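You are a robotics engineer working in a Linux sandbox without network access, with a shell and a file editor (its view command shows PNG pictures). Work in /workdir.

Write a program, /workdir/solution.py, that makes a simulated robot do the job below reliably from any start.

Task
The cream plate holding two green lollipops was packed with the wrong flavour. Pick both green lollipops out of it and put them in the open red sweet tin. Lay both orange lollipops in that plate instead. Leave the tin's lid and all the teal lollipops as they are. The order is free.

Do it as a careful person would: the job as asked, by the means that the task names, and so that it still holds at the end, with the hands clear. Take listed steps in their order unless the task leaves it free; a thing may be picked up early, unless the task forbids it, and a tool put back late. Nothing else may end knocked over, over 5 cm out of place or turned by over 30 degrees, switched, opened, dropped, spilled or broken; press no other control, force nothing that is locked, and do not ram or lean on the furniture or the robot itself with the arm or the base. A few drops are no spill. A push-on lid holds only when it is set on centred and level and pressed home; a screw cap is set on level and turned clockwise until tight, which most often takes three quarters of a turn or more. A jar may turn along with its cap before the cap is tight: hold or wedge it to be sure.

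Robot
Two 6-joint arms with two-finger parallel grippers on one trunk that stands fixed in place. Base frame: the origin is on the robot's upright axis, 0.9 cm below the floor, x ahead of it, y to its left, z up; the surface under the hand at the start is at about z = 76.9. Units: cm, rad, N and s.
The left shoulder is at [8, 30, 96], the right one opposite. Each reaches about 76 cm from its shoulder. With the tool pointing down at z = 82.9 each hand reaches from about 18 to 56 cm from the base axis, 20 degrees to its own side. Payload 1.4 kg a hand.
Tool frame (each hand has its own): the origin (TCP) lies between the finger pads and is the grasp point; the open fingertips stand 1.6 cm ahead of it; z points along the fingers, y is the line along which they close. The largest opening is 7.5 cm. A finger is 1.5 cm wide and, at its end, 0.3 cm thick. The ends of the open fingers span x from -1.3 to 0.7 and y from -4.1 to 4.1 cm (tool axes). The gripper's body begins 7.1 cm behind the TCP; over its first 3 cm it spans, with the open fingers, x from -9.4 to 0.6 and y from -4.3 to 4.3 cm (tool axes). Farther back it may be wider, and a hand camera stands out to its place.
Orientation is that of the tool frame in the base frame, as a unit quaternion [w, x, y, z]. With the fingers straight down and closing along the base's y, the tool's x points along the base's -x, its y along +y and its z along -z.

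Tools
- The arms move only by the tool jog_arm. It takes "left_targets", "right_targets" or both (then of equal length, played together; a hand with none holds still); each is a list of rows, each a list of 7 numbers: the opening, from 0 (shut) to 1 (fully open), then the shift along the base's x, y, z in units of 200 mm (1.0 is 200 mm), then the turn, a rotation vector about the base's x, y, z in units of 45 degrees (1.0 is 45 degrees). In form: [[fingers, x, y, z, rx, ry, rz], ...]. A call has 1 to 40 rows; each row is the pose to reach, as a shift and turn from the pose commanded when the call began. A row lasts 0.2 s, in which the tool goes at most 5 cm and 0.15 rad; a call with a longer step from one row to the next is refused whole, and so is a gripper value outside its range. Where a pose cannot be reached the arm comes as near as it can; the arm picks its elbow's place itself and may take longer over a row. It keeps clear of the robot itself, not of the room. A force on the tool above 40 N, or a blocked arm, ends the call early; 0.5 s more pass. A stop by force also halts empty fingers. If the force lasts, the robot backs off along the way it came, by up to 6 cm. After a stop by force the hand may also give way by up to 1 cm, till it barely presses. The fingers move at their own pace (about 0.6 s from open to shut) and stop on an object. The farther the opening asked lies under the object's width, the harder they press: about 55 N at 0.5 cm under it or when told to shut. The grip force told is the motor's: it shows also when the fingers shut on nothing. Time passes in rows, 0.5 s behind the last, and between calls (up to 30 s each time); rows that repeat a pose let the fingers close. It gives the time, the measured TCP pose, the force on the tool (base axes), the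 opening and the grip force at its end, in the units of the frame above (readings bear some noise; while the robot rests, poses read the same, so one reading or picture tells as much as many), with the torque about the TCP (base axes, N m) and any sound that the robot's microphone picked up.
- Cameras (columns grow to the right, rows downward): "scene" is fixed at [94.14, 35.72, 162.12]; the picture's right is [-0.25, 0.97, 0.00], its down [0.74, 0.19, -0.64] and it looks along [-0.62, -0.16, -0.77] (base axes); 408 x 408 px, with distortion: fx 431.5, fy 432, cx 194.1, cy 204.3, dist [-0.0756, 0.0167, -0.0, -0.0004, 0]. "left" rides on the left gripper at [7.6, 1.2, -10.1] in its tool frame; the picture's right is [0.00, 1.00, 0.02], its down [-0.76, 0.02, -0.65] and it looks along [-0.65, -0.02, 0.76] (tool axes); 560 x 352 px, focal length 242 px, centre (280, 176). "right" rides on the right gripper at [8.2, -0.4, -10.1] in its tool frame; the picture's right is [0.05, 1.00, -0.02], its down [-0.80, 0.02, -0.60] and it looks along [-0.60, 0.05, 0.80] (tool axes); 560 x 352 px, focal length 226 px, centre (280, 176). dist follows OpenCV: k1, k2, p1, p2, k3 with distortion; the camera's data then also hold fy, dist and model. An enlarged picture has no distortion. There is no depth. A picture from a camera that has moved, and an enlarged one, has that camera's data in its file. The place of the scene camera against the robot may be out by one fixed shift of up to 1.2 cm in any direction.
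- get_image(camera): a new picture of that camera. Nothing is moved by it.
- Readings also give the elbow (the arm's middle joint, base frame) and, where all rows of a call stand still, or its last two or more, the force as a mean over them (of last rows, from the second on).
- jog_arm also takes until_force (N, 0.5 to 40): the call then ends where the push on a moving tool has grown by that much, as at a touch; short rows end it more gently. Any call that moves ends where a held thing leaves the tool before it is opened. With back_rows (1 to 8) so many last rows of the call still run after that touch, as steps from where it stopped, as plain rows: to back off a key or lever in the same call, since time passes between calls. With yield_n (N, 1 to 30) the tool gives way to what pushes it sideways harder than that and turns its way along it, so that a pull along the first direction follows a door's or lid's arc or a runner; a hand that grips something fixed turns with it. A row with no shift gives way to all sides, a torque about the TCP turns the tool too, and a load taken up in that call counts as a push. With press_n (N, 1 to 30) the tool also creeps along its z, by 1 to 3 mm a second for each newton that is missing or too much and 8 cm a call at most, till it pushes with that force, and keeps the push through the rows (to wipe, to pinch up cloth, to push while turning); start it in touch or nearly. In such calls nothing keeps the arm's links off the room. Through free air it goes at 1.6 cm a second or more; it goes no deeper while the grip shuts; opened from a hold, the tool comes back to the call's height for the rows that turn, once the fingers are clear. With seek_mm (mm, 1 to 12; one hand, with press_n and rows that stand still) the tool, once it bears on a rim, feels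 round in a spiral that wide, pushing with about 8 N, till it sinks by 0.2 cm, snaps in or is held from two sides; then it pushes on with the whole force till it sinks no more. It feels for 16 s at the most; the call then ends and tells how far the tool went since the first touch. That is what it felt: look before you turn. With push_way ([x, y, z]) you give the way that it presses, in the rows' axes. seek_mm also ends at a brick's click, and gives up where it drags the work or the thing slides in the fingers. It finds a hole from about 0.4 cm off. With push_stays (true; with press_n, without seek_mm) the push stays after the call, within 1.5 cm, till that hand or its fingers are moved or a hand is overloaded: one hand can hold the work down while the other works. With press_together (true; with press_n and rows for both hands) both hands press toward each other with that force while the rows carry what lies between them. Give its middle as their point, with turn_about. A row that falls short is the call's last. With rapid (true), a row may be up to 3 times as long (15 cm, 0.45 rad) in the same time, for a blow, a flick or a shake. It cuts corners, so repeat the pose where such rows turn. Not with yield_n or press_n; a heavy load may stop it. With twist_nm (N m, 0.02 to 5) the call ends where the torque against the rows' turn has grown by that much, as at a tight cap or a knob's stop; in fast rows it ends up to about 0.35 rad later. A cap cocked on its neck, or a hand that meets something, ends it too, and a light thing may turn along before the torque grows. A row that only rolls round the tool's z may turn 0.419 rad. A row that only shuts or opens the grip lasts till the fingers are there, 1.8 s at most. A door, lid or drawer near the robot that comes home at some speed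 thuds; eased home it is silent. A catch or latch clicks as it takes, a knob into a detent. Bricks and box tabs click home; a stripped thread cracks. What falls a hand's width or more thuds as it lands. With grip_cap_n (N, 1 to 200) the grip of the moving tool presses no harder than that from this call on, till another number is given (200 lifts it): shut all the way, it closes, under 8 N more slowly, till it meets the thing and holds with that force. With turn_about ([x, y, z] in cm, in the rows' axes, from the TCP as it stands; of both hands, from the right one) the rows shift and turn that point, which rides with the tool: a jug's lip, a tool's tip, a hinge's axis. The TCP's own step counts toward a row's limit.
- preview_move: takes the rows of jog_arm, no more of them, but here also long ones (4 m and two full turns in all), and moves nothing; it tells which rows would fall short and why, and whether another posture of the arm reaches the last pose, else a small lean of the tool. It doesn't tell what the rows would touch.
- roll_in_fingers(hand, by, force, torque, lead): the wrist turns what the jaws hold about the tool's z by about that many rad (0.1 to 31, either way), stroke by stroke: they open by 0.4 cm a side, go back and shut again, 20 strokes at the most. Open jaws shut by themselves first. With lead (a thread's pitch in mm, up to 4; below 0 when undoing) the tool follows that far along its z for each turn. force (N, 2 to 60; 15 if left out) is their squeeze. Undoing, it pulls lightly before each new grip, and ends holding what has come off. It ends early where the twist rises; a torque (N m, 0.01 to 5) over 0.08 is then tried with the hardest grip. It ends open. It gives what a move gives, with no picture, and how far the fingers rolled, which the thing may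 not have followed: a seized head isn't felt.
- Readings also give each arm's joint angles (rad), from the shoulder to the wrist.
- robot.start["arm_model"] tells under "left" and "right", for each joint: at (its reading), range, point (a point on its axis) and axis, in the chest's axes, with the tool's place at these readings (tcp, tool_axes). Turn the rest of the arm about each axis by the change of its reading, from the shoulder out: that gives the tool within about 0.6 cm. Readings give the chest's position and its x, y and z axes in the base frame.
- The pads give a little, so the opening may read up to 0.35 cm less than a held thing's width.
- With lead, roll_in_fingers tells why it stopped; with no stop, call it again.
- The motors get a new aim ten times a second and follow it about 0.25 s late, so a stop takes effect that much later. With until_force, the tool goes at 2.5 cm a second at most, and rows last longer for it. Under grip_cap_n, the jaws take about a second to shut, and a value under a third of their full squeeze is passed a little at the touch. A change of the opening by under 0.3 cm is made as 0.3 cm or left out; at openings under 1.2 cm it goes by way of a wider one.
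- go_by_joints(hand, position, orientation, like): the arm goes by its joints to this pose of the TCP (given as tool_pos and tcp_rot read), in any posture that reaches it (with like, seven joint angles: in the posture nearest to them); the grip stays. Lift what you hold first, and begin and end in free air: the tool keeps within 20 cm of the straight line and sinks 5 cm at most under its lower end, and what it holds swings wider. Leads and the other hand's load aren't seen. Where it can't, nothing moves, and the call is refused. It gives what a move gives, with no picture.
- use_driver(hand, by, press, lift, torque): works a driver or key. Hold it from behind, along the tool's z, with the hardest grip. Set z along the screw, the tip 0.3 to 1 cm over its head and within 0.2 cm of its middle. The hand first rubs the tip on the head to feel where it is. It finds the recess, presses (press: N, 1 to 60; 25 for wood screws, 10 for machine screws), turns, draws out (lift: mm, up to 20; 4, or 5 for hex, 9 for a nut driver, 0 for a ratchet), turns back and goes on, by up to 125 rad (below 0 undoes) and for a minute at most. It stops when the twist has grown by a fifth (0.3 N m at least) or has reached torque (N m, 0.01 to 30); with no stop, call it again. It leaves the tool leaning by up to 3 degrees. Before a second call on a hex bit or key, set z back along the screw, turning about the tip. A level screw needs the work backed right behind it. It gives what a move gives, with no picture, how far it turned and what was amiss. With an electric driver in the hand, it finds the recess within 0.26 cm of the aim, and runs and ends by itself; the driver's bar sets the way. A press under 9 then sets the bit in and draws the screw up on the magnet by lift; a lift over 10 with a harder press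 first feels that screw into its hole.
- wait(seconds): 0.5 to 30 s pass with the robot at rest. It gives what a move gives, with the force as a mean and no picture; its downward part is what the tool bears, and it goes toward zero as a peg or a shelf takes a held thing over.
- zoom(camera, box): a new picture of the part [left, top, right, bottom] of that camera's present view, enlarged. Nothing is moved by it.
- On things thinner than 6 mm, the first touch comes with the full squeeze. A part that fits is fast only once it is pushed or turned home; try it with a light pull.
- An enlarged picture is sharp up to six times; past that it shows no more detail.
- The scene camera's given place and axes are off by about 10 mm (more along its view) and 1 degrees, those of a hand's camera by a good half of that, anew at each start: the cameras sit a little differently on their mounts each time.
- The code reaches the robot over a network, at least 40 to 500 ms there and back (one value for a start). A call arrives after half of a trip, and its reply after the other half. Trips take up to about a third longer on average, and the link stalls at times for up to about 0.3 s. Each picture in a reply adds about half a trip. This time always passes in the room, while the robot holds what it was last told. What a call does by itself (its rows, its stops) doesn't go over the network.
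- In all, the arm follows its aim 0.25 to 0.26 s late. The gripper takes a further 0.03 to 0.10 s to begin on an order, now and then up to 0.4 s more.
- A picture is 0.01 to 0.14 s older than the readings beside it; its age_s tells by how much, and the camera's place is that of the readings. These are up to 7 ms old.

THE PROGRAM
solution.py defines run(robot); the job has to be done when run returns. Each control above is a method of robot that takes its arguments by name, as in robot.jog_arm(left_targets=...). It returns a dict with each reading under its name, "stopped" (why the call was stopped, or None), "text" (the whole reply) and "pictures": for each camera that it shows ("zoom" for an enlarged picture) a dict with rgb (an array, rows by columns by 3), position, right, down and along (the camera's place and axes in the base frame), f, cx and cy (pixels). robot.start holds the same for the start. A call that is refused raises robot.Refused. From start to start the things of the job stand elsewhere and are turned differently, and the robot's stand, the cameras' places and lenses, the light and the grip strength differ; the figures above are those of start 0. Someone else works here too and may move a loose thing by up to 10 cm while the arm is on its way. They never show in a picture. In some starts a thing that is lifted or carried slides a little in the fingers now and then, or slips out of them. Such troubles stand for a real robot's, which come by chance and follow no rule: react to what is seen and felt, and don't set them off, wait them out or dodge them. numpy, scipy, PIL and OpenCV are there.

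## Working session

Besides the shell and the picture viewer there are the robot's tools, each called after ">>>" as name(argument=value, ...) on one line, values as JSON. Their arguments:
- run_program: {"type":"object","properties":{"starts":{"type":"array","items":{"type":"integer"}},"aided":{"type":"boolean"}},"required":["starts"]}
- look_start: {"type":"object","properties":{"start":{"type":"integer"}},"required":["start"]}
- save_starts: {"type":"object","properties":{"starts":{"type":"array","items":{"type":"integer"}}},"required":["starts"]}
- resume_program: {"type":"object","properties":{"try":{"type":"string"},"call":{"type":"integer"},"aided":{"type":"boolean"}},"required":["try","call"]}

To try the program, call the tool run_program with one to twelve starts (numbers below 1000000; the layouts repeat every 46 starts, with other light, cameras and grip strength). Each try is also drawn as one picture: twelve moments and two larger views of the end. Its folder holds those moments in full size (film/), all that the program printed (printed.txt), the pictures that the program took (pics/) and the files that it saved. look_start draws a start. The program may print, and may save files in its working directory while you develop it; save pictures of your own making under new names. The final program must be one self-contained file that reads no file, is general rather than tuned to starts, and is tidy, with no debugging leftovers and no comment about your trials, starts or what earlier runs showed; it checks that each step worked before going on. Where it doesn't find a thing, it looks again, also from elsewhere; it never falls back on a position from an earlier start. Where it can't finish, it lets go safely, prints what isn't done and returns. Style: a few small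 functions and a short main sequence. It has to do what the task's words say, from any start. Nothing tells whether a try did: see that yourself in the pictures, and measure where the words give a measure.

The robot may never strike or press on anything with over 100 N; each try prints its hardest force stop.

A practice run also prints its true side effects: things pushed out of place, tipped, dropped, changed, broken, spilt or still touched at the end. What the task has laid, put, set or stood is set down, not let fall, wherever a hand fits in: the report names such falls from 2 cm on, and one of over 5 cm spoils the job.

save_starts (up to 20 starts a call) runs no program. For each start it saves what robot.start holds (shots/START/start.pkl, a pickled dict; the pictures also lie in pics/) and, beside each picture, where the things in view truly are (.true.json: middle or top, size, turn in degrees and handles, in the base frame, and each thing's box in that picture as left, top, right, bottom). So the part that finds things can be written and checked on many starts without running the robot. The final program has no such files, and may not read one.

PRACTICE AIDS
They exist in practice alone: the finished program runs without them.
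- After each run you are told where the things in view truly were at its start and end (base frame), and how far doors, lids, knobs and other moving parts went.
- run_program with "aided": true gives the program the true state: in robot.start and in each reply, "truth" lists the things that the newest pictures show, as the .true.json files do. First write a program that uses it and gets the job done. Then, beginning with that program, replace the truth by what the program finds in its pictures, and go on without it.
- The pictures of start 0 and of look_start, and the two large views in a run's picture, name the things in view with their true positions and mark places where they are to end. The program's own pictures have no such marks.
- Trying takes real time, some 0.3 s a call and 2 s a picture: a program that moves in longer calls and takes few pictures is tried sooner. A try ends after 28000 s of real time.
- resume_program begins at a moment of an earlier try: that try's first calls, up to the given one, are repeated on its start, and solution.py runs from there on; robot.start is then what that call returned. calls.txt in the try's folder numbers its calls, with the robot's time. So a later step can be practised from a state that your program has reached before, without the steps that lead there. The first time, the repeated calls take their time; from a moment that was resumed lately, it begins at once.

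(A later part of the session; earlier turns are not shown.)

View /workdir/dev/m.png

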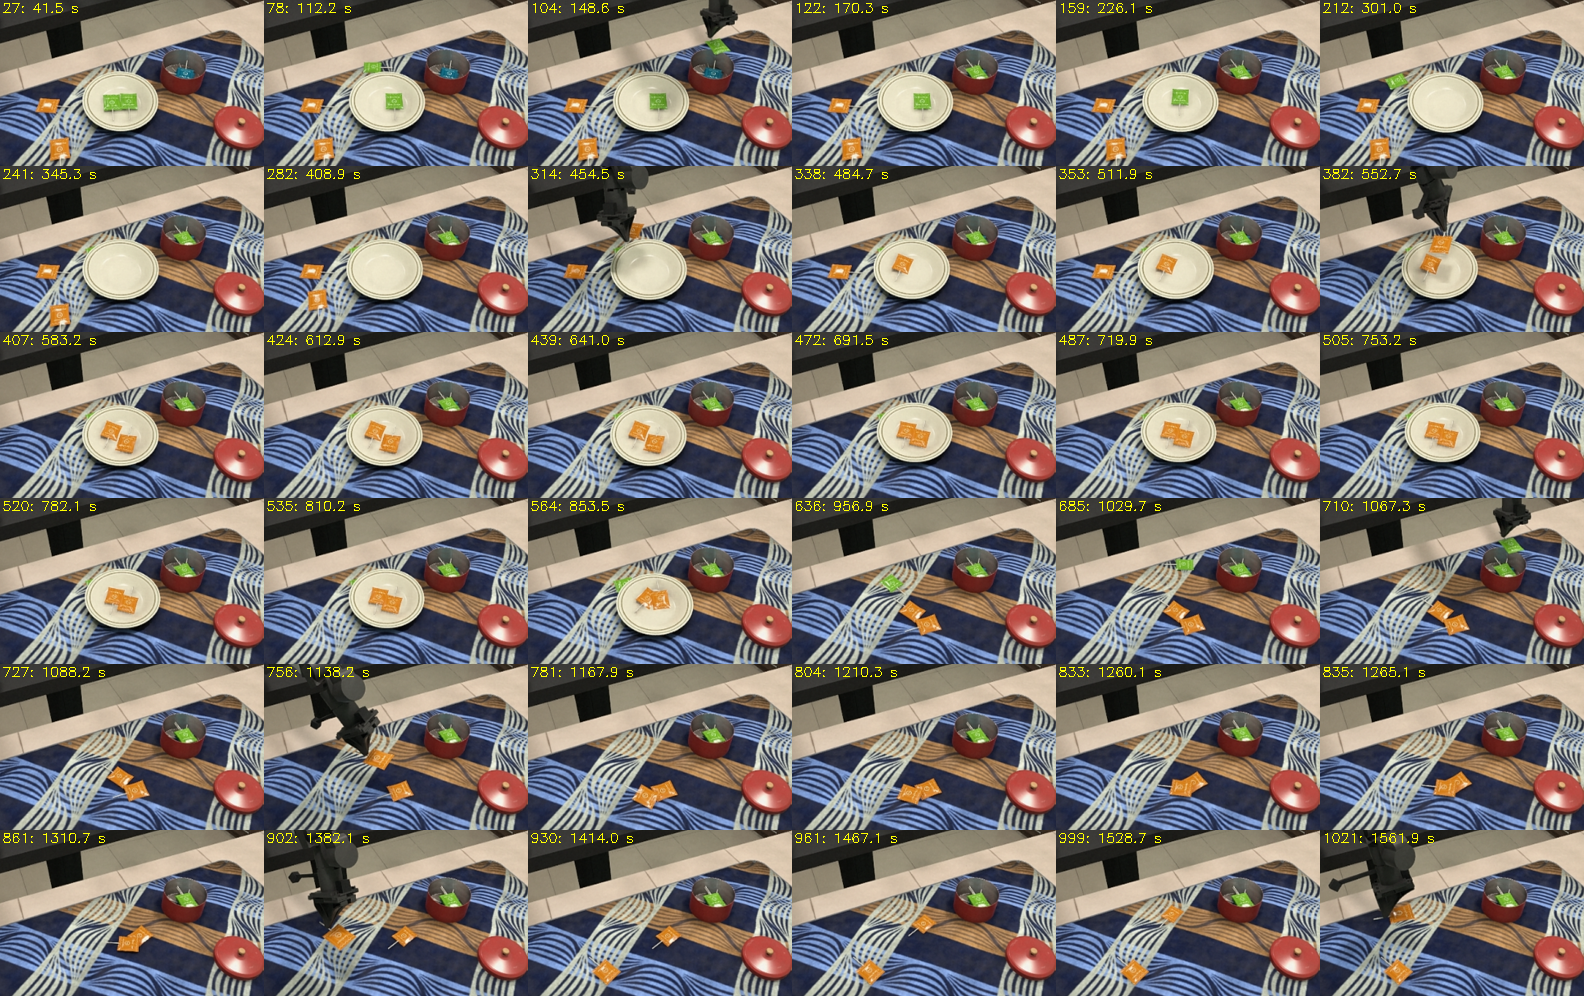

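```bash
cd /workdir && cat dev/main.py | sed -n 1,520p
```

```text
"""Moves the green lollipops from the plate into the tin and lays the orange ones in the plate.

Lengths are in cm and angles in rad. A pose is (x, y, z, yaw, pitch, roll); a lollipop's yaw points
from its wrapper to the end of its stick. Lollipops are taken by the stick.
"""
import cv2
import numpy as np
from scipy.spatial.transform import Rotation
import sys; sys.path.insert(0, '/workdir/dev'); import dbg  #D

UP = np.array([0.0, 0.0, 1.0])
RNG = np.random.default_rng(0)

# The robot. Points on the hand are in the tool frame.
DOWN = np.diag([-1.0, 1.0, -1.0])
SHOULDER = {"left": np.array([6.0, 30.0, 96.0]), "right": np.array([6.0, -30.0, 96.0])}
HOME = {"left": np.array([24.0, 36.0, 100.0]), "right": np.array([24.0, -36.0, 100.0])}
UPPER_ARM, FOREARM, WRIST, STRETCHED, ROLL_LIMIT = 26.4, 25.2, 7.4, 51.0, 2.03
TIP = np.array([0.1, 0.0, 1.6])
TIP_TO_WRIST = np.array([-4.5, 0.0, -18.23])
TIP_TO_CAMERA = np.array([8.0, 0.0, -11.6])
GAZE = np.array([-0.42, 0.0, 0.91])
NARROW, AJAR, WIDE = 2.4, 3.6, 7.5
# Balls (x, y, z, radius) that cover the camera, the gripper's body and the fingers.
HULL = np.array([(8.3, 0, -10.2, 2.0), (4, 0, -11, 1.5)]
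                + [(x, y, -7.1, 0.8) for x in (-9.4, -4.4, 0.6) for y in (-4.5, 0, 4.5)]
                + [(x * s, y * (0.8 + 2.8 * s), 1.6 - 8.7 * s, 0)
                   for x in (-8, 0.7) for y in (-1, 1) for s in (0.3, 0.45, 0.6, 0.75)])

# The things. Places on a lollipop are counted from its middle toward the end of its stick.
HEAD_AT, GRIP_AT, THICKNESS = -2.15, 2.7, 0.8
PLATE_RADIUS, PLATE_HEIGHT = 12.0, 3.4
TIN_RADIUS, TIN_HEIGHT = 7.3, 8.0
PILE_HEIGHT, PILE_OFFSET = 4.4, 1.8
CARRY_HEIGHT = 16.0
# First and last hue in degrees, and the saturations between which a pixel comes to count.
COLOURS = {"orange": (15, 42, 0.4, 0.7), "green": (66, 118, 0.25, 0.55),
           "teal": (165, 215, 0.45, 0.7), "red": (-30, 17, 0.35, 0.6)}
WORK_AREA = np.array([53.0, -3.0, 76.0])


# ---------------------------------------------------------------- geometry

def turn(order, *angles):
    angles = np.stack(np.broadcast_arrays(*angles), -1).astype(float)
    return Rotation.from_euler(order, angles.reshape(-1, len(order))).as_matrix().reshape(angles.shape[:-1] + (3, 3))


def heading(yaw):
    return np.stack([np.cos(yaw), np.sin(yaw), np.zeros_like(yaw)], -1)


def wrap(angle):
    return (angle + np.pi) % (2 * np.pi) - np.pi


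def ramp(x, low, high):
    return np.clip((x - low) / (high - low), 0, 1)


def apart(a, b):
    return np.linalg.norm(a[..., :2] - b[..., :2], axis=-1)


def mismatch(a, b):
    """How far two poses differ in place and yaw."""
    return apart(a, b) + 4 * abs(wrap(a[3] - b[3]))


def at_height(point, z):
    return np.append(point[:2], z)


def along(pose, distance):
    return pose[..., :3] + distance * heading(pose[..., 3])


def grid(middle, half_x, half_y, step):
    x, y = np.meshgrid(np.arange(-half_x, half_x + step / 2, step), np.arange(-half_y, half_y + step / 2, step))
    return middle[:3] + np.stack([x, y, 0 * x], -1)


def hand_rotation(yaw, lean):
    """The tool's axes over a stick of that yaw; a lean is (half turn, forward tilt, side tilt)."""
    lean = np.asarray(lean)
    return turn("ZXY", yaw + lean[..., 0], lean[..., 2], -lean[..., 1]) @ DOWN


def posture(hand, tip, R):
    """Swing, pitch, side and roll angle and the wrist's radius of an arm with its fingertips there."""
    wrist = tip + R @ TIP_TO_WRIST - SHOULDER[hand]
    swing = np.arctan2(wrist[..., 1], wrist[..., 0])
    M = turn("Z", -swing) @ R @ DOWN
    return np.stack([swing, np.arctan2(M[..., 0, 2], M[..., 2, 2]), np.arcsin(np.clip(-M[..., 1, 2], -1, 1)),
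                     np.arctan2(M[..., 1, 0], M[..., 1, 1]), np.hypot(wrist[..., 0], wrist[..., 1])], -1)


def farthest(hand, z, R, pitch):
    """The largest radius of the wrist that the elbow and the wrist's pitch joint allow."""
    height = z + (R @ TIP_TO_WRIST)[..., 2] - SHOULDER[hand][2] + WRIST * np.cos(pitch)
    straight = np.sqrt(np.maximum(STRETCHED ** 2 - height ** 2, 0))
    rise = np.minimum(0.15 - pitch, np.arcsin(np.clip(height / STRETCHED, -1, 1)))
    bent = np.sqrt(np.maximum(UPPER_ARM ** 2 - (height - FOREARM * np.sin(rise)) ** 2, 0)) + FOREARM * np.cos(rise)
    return 2.0 - WRIST * np.sin(pitch) + np.minimum(straight, bent)


def spare_reach(hand, tip, R):
    """How much farther out the wrist could go; far below zero where it can't roll so or meets the parked arm."""
    _, pitch, _, roll, radius = np.moveaxis(posture(hand, tip, R), -1, 0)
    clear = apart(tip + R @ TIP_TO_WRIST, HOME[hand] * (1, -1, 1)) > 23
    possible = clear & (np.abs(roll) < ROLL_LIMIT - 0.08) & (radius > 17)
    return np.where(possible, farthest(hand, tip[..., 2], R, pitch) - radius, -99.0)


# ---------------------------------------------------------------- seeing

class View:
    """A picture with its camera. What is hidden or out of the picture reads as NaN."""

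    def __init__(self, picture, shift=0.0, hidden=None):
        self.rgb = picture["rgb"][..., :3].astype(np.float32) / 255
        if hidden is not None:
            self.rgb[hidden] = np.nan
        self.position = np.array(picture["position"], float) + shift
        self.axes = np.array([picture["right"], picture["down"], picture["along"]], float)
        self.focal = np.array([picture["f"], picture.get("fy", picture["f"])])
        self.centre = np.array([picture["cx"], picture["cy"]]) - 0.5
        self.dist = picture.get("dist", np.zeros(5))

    def project(self, points):
        local = (points - self.position) @ self.axes.T
        xy = local[..., :2] / np.maximum(local[..., 2:], 1e-3)
        r2 = np.minimum((xy ** 2).sum(-1, keepdims=True), 1.5)
        return xy * (1 + self.dist[0] * r2 + self.dist[1] * r2 ** 2) * self.focal + self.centre

    def sample(self, points, image=None):
        pixels = np.clip(self.project(points), -9, 9999).astype(np.float32)
        return cv2.remap(self.rgb if image is None else image, pixels, None, cv2.INTER_LINEAR, borderValue=[np.nan] * 4)

    def pixels_per_cm(self, point):
        return self.focal[0] / np.linalg.norm(point[:3] - self.position)

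    def blurred(self, point, size):
        return cv2.GaussianBlur(self.rgb, (0, 0), max(0.5, size * self.pixels_per_cm(point)))

    def slide(self, points, z):
        """Where the lines of sight to these points are at height z."""
        rays = points - self.position
        return self.position + rays * (z - self.position[2]) / rays[..., 2:]


def likeness(rgb, colour):
    first, last, pale, full = COLOURS[colour]
    hue, saturation, value = cv2.split(cv2.cvtColor(np.nan_to_num(rgb), cv2.COLOR_RGB2HSV))
    saturation *= 1 + 0.3 * ramp(value, 0.9, 1)  # overexposure pales a colour
    inside = (last - first) / 2 - np.abs((hue - (first + last) / 2 + 180) % 360 - 180)
    like = ramp(inside, -5, 2) * ramp(saturation, pale, full) * ramp(value, 0.05, 0.12)
    return np.where(np.isnan(rgb[..., 0]), np.float32(np.nan), like)


def placed(poses, points):
    return poses[:, None, :3] + points @ turn("ZYX", *poses[:, 3:].T).transpose(0, 2, 1)


def fit(view, score, guess, spread, rounds=20, tries=200):
    """Cross-entropy search for the pose that scores best. Height is searched along the line of sight."""
    ray = guess[:3] - view.position
    axes = np.diag(np.array(spread, float))
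    axes[2, :2] = spread[2] * ray[:2] / min(ray[2], -0.3 * np.linalg.norm(ray))
    mean, cov = np.zeros(6), np.eye(6)
    for _ in range(rounds):
        steps = RNG.multivariate_normal(mean, cov, tries)
        scores = score(guess + steps @ axes) - 0.01 * (steps[:, [2, 4, 5]] ** 2).sum(1)
        best = steps[np.argsort(-scores)[:tries // 10]]
        cov = 0.5 * cov + 0.5 * (best - mean).T @ (best - mean) / len(best)
        mean = best.mean(0)
    pose = guess + mean @ axes
    return score(pose[None])[0], pose


def lollipop_probes():
    """Rows of eight points: inside and outside the wrapper, on and beside its print, on and beside the stick."""
    s = np.linspace(-1, 1, 8)

    def row(x, y):
        return np.stack(np.broadcast_arrays(x, y, 0 * s), -1)

    def outline(gap):
        return [row(HEAD_AT + side * (3.2 + gap), 2.2 * s) for side in (-1, 1)] + \
               [row(HEAD_AT + 2.7 * s, side * (2.72 + gap)) for side in (-1, 1)]

    def marks(lines, radius):
        return [row(x, width * s) for x, width in zip(lines, (2.3, 1.8, 1.6, 2.3))] + \
               [row(radius * np.cos(2.75 * s + a) - 1.7, radius * np.sin(2.75 * s + a)) for a in (0, 0.4)]

    points = np.concatenate(outline(-0.15) + outline(-0.9) + outline(0.15) + outline(0.7)
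                            + marks((-4.75, -3.5, -0.4, 0.5), 0.72) + marks((-4.25, -2.85, -0.8, 0.05), 1.05)
                            + [row(3.2 + 1.8 * s, y) for y in (0, -0.33, 0.33)])
    points[:, 2] = 0.4 * ramp(np.abs(points[:, 0] - HEAD_AT), 2.7, 1.2) * ramp(np.abs(points[:, 1]), 2.7, 1.2)
    return points


def lollipop_score(view, colour, near):
    rgb, probes = view.blurred(near, 0.09), lollipop_probes()
    maps = np.dstack([likeness(rgb, colour), np.log(rgb.min(2) + 0.08)])

    def score(poses):
        like, light = np.moveaxis(view.sample(placed(poses, probes), maps).reshape(len(poses), -1, 8, 2), -1, 0)
        wrapper = np.nan_to_num(like[:, :8] - like[:, 8:16], nan=0.2).mean((1, 2))
        marks = np.nan_to_num(np.tanh((light[:, 16:22] - light[:, 22:28]) / 0.3) * like[:, 22:28]).mean((1, 2))
        flanks = np.nan_to_num(np.tanh((light[:, 28:29] - light[:, 29:]) / 0.15)).mean(2)
        return wrapper + 0.6 * marks + 0.2 * np.maximum(flanks.min(1), -0.6 * flanks.max(1))
    return score


def densest(like, ground):
    """The middle of the strongest wrapper-sized patch in a map over a grid of 0.25 cm, or None."""
    density = cv2.GaussianBlur(like, (0, 0), 6)
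    return ground[np.unravel_index(density.argmax(), density.shape)] if density.max() > 0.22 else None


def find_lollipops(view, colour, near, reach, doubt, bias=lambda pose: 0):
    """Poses of the lollipops of that colour round a place whose height is known to within doubt."""
    ground = grid(near, reach, reach, 0.25)
    like = np.nan_to_num(likeness(view.sample(ground), colour))
    score, found = lollipop_score(view, colour, near), []
    for _ in range(4):
        head = densest(like, ground)
        if head is None:
            break
        spread = (1.2, 1.2, doubt, 0.4, 0.07, 0.07)
        fits = [fit(view, score, np.r_[head - HEAD_AT * heading(yaw), yaw, 0, 0], spread)
                for yaw in np.arange(6) * np.pi / 3]
        quality, pose = max(((quality + bias(pose), pose) for quality, pose in fits), key=lambda result: result[0])
        dbg.fit(view, colour, quality, pose)  #D
        if quality > 0.8 and all(apart(along(pose, HEAD_AT), along(other, HEAD_AT)) > 2 for other in found):
            found.append(pose)
        local = (view.slide(ground, pose[2]) - along(pose, HEAD_AT)) @ turn("Z", pose[3])
        like[(np.abs(local[..., :2]) < (3.8, 3.2)).all(-1) | (apart(ground, head) < 1.5)] = 0
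    return found


ROUND = heading(np.linspace(0, 2 * np.pi, 40, endpoint=False))


def circle(view, foot, radius, z, gap):
    """Points of a level circle, set off to the outside by gap as the camera sees it."""
    points = radius * ROUND + z * UP
    outward = np.cross(points + foot[:3] - view.position, np.cross(UP, ROUND))
    return points + gap * outward / np.linalg.norm(outward, axis=1, keepdims=True)


def contrast(a, b):
    return np.nan_to_num(np.tanh(np.abs(a - b).max(-1) / 0.4), nan=0.3).mean(1)


def tin_score(view, foot):
    """An edge all round the rim, and a red wall on the camera's side."""
    rgb = view.blurred(foot, 0.06)
    maps = np.dstack([likeness(rgb, "red"), np.log(rgb + 0.04)])
    facing = ROUND @ (view.position - foot[:3]) > TIN_RADIUS
    probes = np.concatenate([circle(view, foot, TIN_RADIUS, z, gap)
                             for z in (TIN_HEIGHT, 0) for gap in (-0.15, 0.15, -0.9, 0.9)])

    def score(poses):
        seen = view.sample(placed(poses, probes), maps).reshape(len(poses), -1, len(ROUND), 4)
        red = seen[..., 0][:, :, facing]
        wall = np.nan_to_num(red[:, [1, 3, 4, 6]] - red[:, [0, 2, 5, 7]], nan=0.1).sum((1, 2))
        return wall / (4 * max(facing.sum(), 8)) + contrast(seen[:, 0, :, 1:], seen[:, 1, :, 1:])
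    return score


def plate_score(view, foot):
    """An edge all round the rim, and a dish that is lighter than what lies round it."""
    maps = np.log(view.blurred(foot, 0.08) + 0.04)
    probes = np.concatenate([circle(view, foot, PLATE_RADIUS, PLATE_HEIGHT, gap) for gap in (-0.2, 0.2, 0.8, 2)]
                            + [7.5 * ROUND + 1.8 * UP])

    def score(poses):
        seen = view.sample(placed(poses, probes), maps).reshape(len(poses), -1, len(ROUND), 3)
        light = seen[..., :2].mean(-1)
        dish = np.nan_to_num(np.tanh((light[:, [0, 4, 4]] - light[:, 1:4]) / 0.4), nan=0.2).mean((1, 2))
        return dish + contrast(seen[:, 0], seen[:, 1])
    return score


def find_vessel(view, name, near, reach, doubt, least):
    """The point on the table under the plate's or the tin's middle, within reach (x, y) of a place, or None."""
    scorer, height = (plate_score, PLATE_HEIGHT) if name == "plate" else (tin_score, TIN_HEIGHT)
    seeds = np.pad(grid(near, *reach, 1.0).reshape(-1, 3), ((0, 0), (0, 3)))
    scores, results = scorer(view, near)(seeds), []
    spread = np.array([1, 1, doubt, 0, doubt / 30, doubt / 30])
    while len(results) < 4 and np.isfinite(scores).any():
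        seed = seeds[scores.argmax()]
        scores[apart(seeds, seed) < 3] = -np.inf
        results.append(fit(view, scorer(view, seed), seed, spread, 14))
    pose = max(results, key=lambda result: result[0])[1]
    quality, pose = fit(view, scorer(view, pose), pose, spread / 2, 14)
    dbg.fit(view, name, quality, pose)  #D
    return placed(pose[None], height * UP[None])[0, 0] - height * UP if quality > least else None


def off_tin(view, tin, points):
    """How far from the middle of the tin's opening the lines of sight to these points pass."""
    return apart(view.slide(points, tin[2] + TIN_HEIGHT), tin)


def find_pile_yaw(view, tin):
    """The way the sticks in the tin point: away from the side where the teal wrappers are heaped."""
    points = grid(tin + 4 * UP, 7, 7, 0.25)
    points = points[(off_tin(view, tin, points) < 7) & (apart(points, tin) < 7)]
    teal = np.nan_to_num(likeness(view.sample(points[None]), "teal"))[0]
    yaws = np.radians(np.arange(0, 360, 5))
    heaps = ramp(apart(points, tin - PILE_OFFSET * heading(yaws)[:, None]), 4.3, 3.3)
    heaps -= heaps.mean(1, keepdims=True)
    return yaws[np.argmax(heaps @ teal / (np.linalg.norm(heaps, axis=1) + 1e-6))]


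def finger_mask(view, tip):
    """The dark shape that rises from the picture's lower edge to the fingertips."""
    grey = cv2.GaussianBlur(view.rgb.mean(2), (0, 0), 0.7)
    column, row = view.project(tip)
    rows, columns = np.indices(grey.shape)
    wedge = (rows > row - 50) & (np.abs(columns - column) < 130 + np.maximum(rows - row, 0))
    dark = wedge & (grey < 0.55 * np.percentile(grey[wedge & (rows < row + 30)], 70))
    labels = cv2.connectedComponents(dark.astype(np.uint8))[1]
    return dark & np.isin(labels, labels[-1])


def camera_error(view, fingers, tip, R):
    """How far, in the tool frame, a hand's camera sits from its given place, judged by the open fingertips, or None."""
    rows, columns = np.nonzero(fingers)
    rays = []
    for side in (-1, 1):
        finger = np.abs(columns - view.project(tip)[0] - 65 * side) < 65
        if not finger.any():
            return None
        top = rows[finger].min()
        pixel = np.array([columns[finger & (rows < top + 3)].mean(), top])
        rays.append(np.append((pixel - view.centre) / view.focal, 1) @ view.axes @ R)
    lengths = np.linalg.lstsq(np.transpose(rays) * [-1, 1], [0, WIDE + 0.3, 0], rcond=None)[0]
    error = [0.5, 0, 0] - lengths @ rays / 2 - (view.position - tip) @ R
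    dbg.say('camera error', error)  #D
    return error if np.linalg.norm(error) < 2.5 else None


# ---------------------------------------------------------------- moving

class Arm:
    """One arm, moved by its fingertips: aim and aim_R are what it was told, tip and R what it reads."""

    def __init__(self, robot, hand):
        self.robot, self.hand, self.gap = robot, hand, WIDE
        self.home = HOME[hand]
        self.read(robot.start)
        self.aim, self.aim_R = self.tip, self.R
        self.camera_error, self.masks, self.blocked = np.zeros(3), {}, False

    def read(self, reply):
        self.R = Rotation.from_quat(np.roll(reply[self.hand + "_tcp_rot"], -1)).as_matrix()
        self.tip = reply[self.hand + "_tool_pos"] + self.R @ TIP
        self.opening = reply[self.hand + "_opening"]
        self.push = reply[self.hand + "_wrist_force"][2]

    def play(self, tips, Rs):
        start = self.aim - self.aim_R @ TIP
        rows = [[self.gap / WIDE, *((tip - R @ TIP - start) / 20).tolist(),
                 *(Rotation.from_matrix(R @ self.aim_R.T).as_rotvec() / (np.pi / 4)).tolist()]
                for tip, R in zip(tips, Rs)]
        reply = self.robot.jog_arm(**{self.hand + "_targets": rows})
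        self.read(reply)
        self.blocked = bool(reply["stopped"]) and "left the tool" not in reply["stopped"]
        done = not reply["stopped"] and "out of reach" not in reply["text"]
        if not done: dbg.stopped(reply)  #D
        self.aim, self.aim_R = (tips[-1], Rs[-1]) if done else (self.tip, self.R)
        return done

    def move(self, tip, R=None, step=3.5):
        """Goes there with the arm's angles changing evenly, or as near as the arm reaches."""
        first = posture(self.hand, self.aim, self.aim_R)
        last = posture(self.hand, tip, self.aim_R if R is None else R)
        last[3] = np.clip(last[3], -ROLL_LIMIT, ROLL_LIMIT)
        swing, pitch, side, roll, radius = np.linspace(first, last, 400).T
        Rs = turn("ZYX", swing, pitch, side) @ turn("Z", roll) @ DOWN
        z = np.linspace(self.aim[2], tip[2], len(Rs))
        beyond = np.maximum(0, radius - farthest(self.hand, z, Rs, pitch))
        radius -= beyond - np.linspace(beyond[0], 0, len(Rs))
        tips = SHOULDER[self.hand] + radius[:, None] * heading(swing) - Rs @ TIP_TO_WRIST
        tips[:, 2] = z
        effort = np.cumsum(np.maximum(np.linalg.norm(np.diff(tips, axis=0), axis=1) / step,
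                                      np.abs(last - first)[:4].sum() / len(Rs) / 0.13) + 1e-6)
        rows = 1 + np.searchsorted(effort, np.linspace(0, effort[-1], int(effort[-1]) + 2)[1:])
        return all(self.play(tips[rows[i:i + 20]], Rs[rows[i:i + 20]]) for i in range(0, len(rows), 20))

    def travel(self, tip, R, height):
        """Goes there by way of a safe height, starting afresh where a move is cut short."""
        for _ in range(3):
            if self.aim[2] > height - 0.5 or self.move(at_height(self.aim, height)):
                break
        for _ in range(3):
            if self.move(at_height(tip, max(tip[2], height)), R) or self.blocked:
                break
        if tip[2] < height and not self.blocked:
            self.move(tip, R)

    def lower(self, tip, depth, gently=False):
        """Steps down on that point until it touches or is so far below it. Tells whether it touched."""
        pushes, stuck = [], 0
        dbg.trace(self, tip, True)  #D
        for _ in range(30):
            error = tip - self.tip
            drop = min(depth - error[2], 0.5 if error[2] > -2 else 1.0)
            if drop < 0.1:
                break
            sideways = np.clip(error[:2], -0.7, 0.7) * (0.7 if stuck < 2 else 0)
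            if not self.move(self.aim + np.append(sideways, -max(drop, 0.25))):
                break
            dbg.trace(self, tip)  #D
            stuck = stuck + 1 if tip[2] - error[2] - self.tip[2] < 0.3 else 0
            pressing = len(pushes) > 1 and self.push > np.median(pushes) + (3 if stuck else 6)
            if pressing or stuck > (1 if gently and error[2] > -1.5 else 5):
                return True
            if not stuck or len(pushes) < 3:
                pushes.append(self.push)
        return False

    def ease_off(self):
        """Rises until the fingertips have just left what they pressed on."""
        pressed = self.tip[2]
        for _ in range(6):
            if self.tip[2] < pressed + 0.25:
                self.move(self.aim + 0.6 * UP)

    def grip(self, gap):
        self.gap = gap
        self.play([self.aim] * 2, [self.aim_R] * 2)

    def holds(self):
        return self.gap == 0 and self.opening > 0.06

    def park(self):
        if self.gap != WIDE or np.linalg.norm(self.aim - self.home) > 1:
            self.travel(self.home, DOWN, self.home[2] - 7)
            self.grip(WIDE)

    def look(self):
        picture = self.robot.get_image(camera=self.hand)["pictures"][self.hand]
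        return View(picture, self.R @ self.camera_error, self.masks.get(self.gap))

    def calibrate(self):
        """Looks at its own fingers against the far wall, to learn where the camera sits and what they hide."""
        for tilt, height in ((1.15, 112), (1.6, 122), (0.9, 108)):
            self.travel(np.array([47, 0.8 * self.home[1], height]), hand_rotation(0, (0, tilt, 0)), self.home[2])
            masks = {}
            for gap in (0, NARROW, AJAR, WIDE):
                self.grip(gap)
                view = self.look()
                fingers = finger_mask(view, self.tip)
                masks[gap] = cv2.dilate(fingers.astype(np.uint8), np.ones((7, 7))) > 0
            error = camera_error(view, fingers, self.tip, self.R)
            if error is not None:
                self.camera_error, self.masks = error, masks
                break
        self.park()


def vantage(point, R, distance, height):
    """Where the fingertips are when the hand's camera sees the point from that distance, clear of the fingers."""
    tip = point[:3] - R @ (TIP_TO_CAMERA + distance * GAZE)
    return at_height(tip, max(tip[2], point[2] + height))


# ---------------------------------------------------------------- planning

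LEANS = np.radians([(half_turn, tilt, side) for half_turn in (0, 180) for tilt in (0, 10, 18, 25, 30, 35, 40, 45)
                    for side in (-55, -45, -38, -30, -20, -10, 0, 10, 20, 30, 38, 45, 55)])
LEAN_COST = (LEANS[:, 1] / 0.5) ** 2 + (LEANS[:, 2] / 0.4) ** 2 + (np.hypot(LEANS[:, 1], LEANS[:, 2]) / 0.62) ** 6
# Fingers that lean far sideways get the stick by their very ends, and may squeeze it out.
PINCH_COST = LEAN_COST + 12 * ramp(np.abs(LEANS[:, 2]), 0.44, 0.66)
# The cost of setting a lollipop down under another lean than it was taken with, which leaves it aslant.
LEAN_CHANGE = np.abs(LEANS[:, None] - LEANS)
SLANT_COST = ((LEAN_CHANGE / (1, 0.17, 0.24)) ** 2).sum(-1) + 100 * (LEAN_CHANGE > (0, 0.27, 0.36)).any(-1)
IMPOSSIBLE = 60


def grip_point(pose):
    return along(pose, GRIP_AT) - THICKNESS / 2 * UP


def crowding(world, tip, R):
    """The cost of having the hand near the table, the plate or the tin, or out beyond the things of the job."""
    points = tip[:, None] + (HULL[:, :3] - TIP) @ R.transpose(0, 2, 1)
    z, r = points[..., 2] - np.minimum(world.plate[2], tip[:, 2:]), apart(points, world.plate)
    plate = np.maximum(r - PLATE_RADIUS, z - np.interp(r, (5.5, 8, PLATE_RADIUS), (0.4, 2.1, PLATE_HEIGHT)))
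    tin = np.maximum(np.abs(apart(points, world.tin) - TIN_RADIUS), z - TIN_HEIGHT) - 0.4
    room = (np.minimum(z, np.minimum(plate, tin)) - HULL[:, 3]).min(-1)
    beyond = world.corner[1] - 10 - (points[..., 1] - HULL[:, 3]).min(-1)
    return 1.5 * np.maximum(0, 1.5 - room) ** 2 + 100 * (room < -0.3) + 0.5 * np.maximum(0, beyond)


def reach_costs(world, hand, poses):
    """[pose, lean]: the cost of having the hand at a lollipop's stick, and of lifting it out from there."""
    R = hand_rotation(poses[:, 3, None], LEANS)
    tip = np.broadcast_to(grip_point(poses)[:, None], R.shape[:-1])
    in_tin = apart(tip, world.tin) < TIN_RADIUS
    spare = np.minimum(spare_reach(hand, tip, R), spare_reach(hand, tip + (1.5 + 4 * in_tin[..., None]) * UP, R))
    blind = in_tin & (LEANS[:, 0] == 0)  # without the half turn the wrapper hides the tin from the camera
    cost, within = np.full(spare.shape, 100.0), (spare > 0) & ~blind
    cost[within] = 0.15 * np.maximum(0, 2.5 - spare[within]) ** 2 + crowding(world, tip[within], R[within])
    return cost


def spot_costs(world, hand, spots):
    """[spot, lean]: the cost of setting down there. A spot is (x, y, z, yaw, its own cost)."""
    return reach_costs(world, hand, spots) + spots[:, 4, None] + 0.1 * LEAN_COST


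def sight_costs(world, poses):
    """[pose, lean]: the cost of having the tin between the hand's camera and a lollipop's wrapper."""
    rays = hand_rotation(poses[:, 3, None], LEANS) @ GAZE
```

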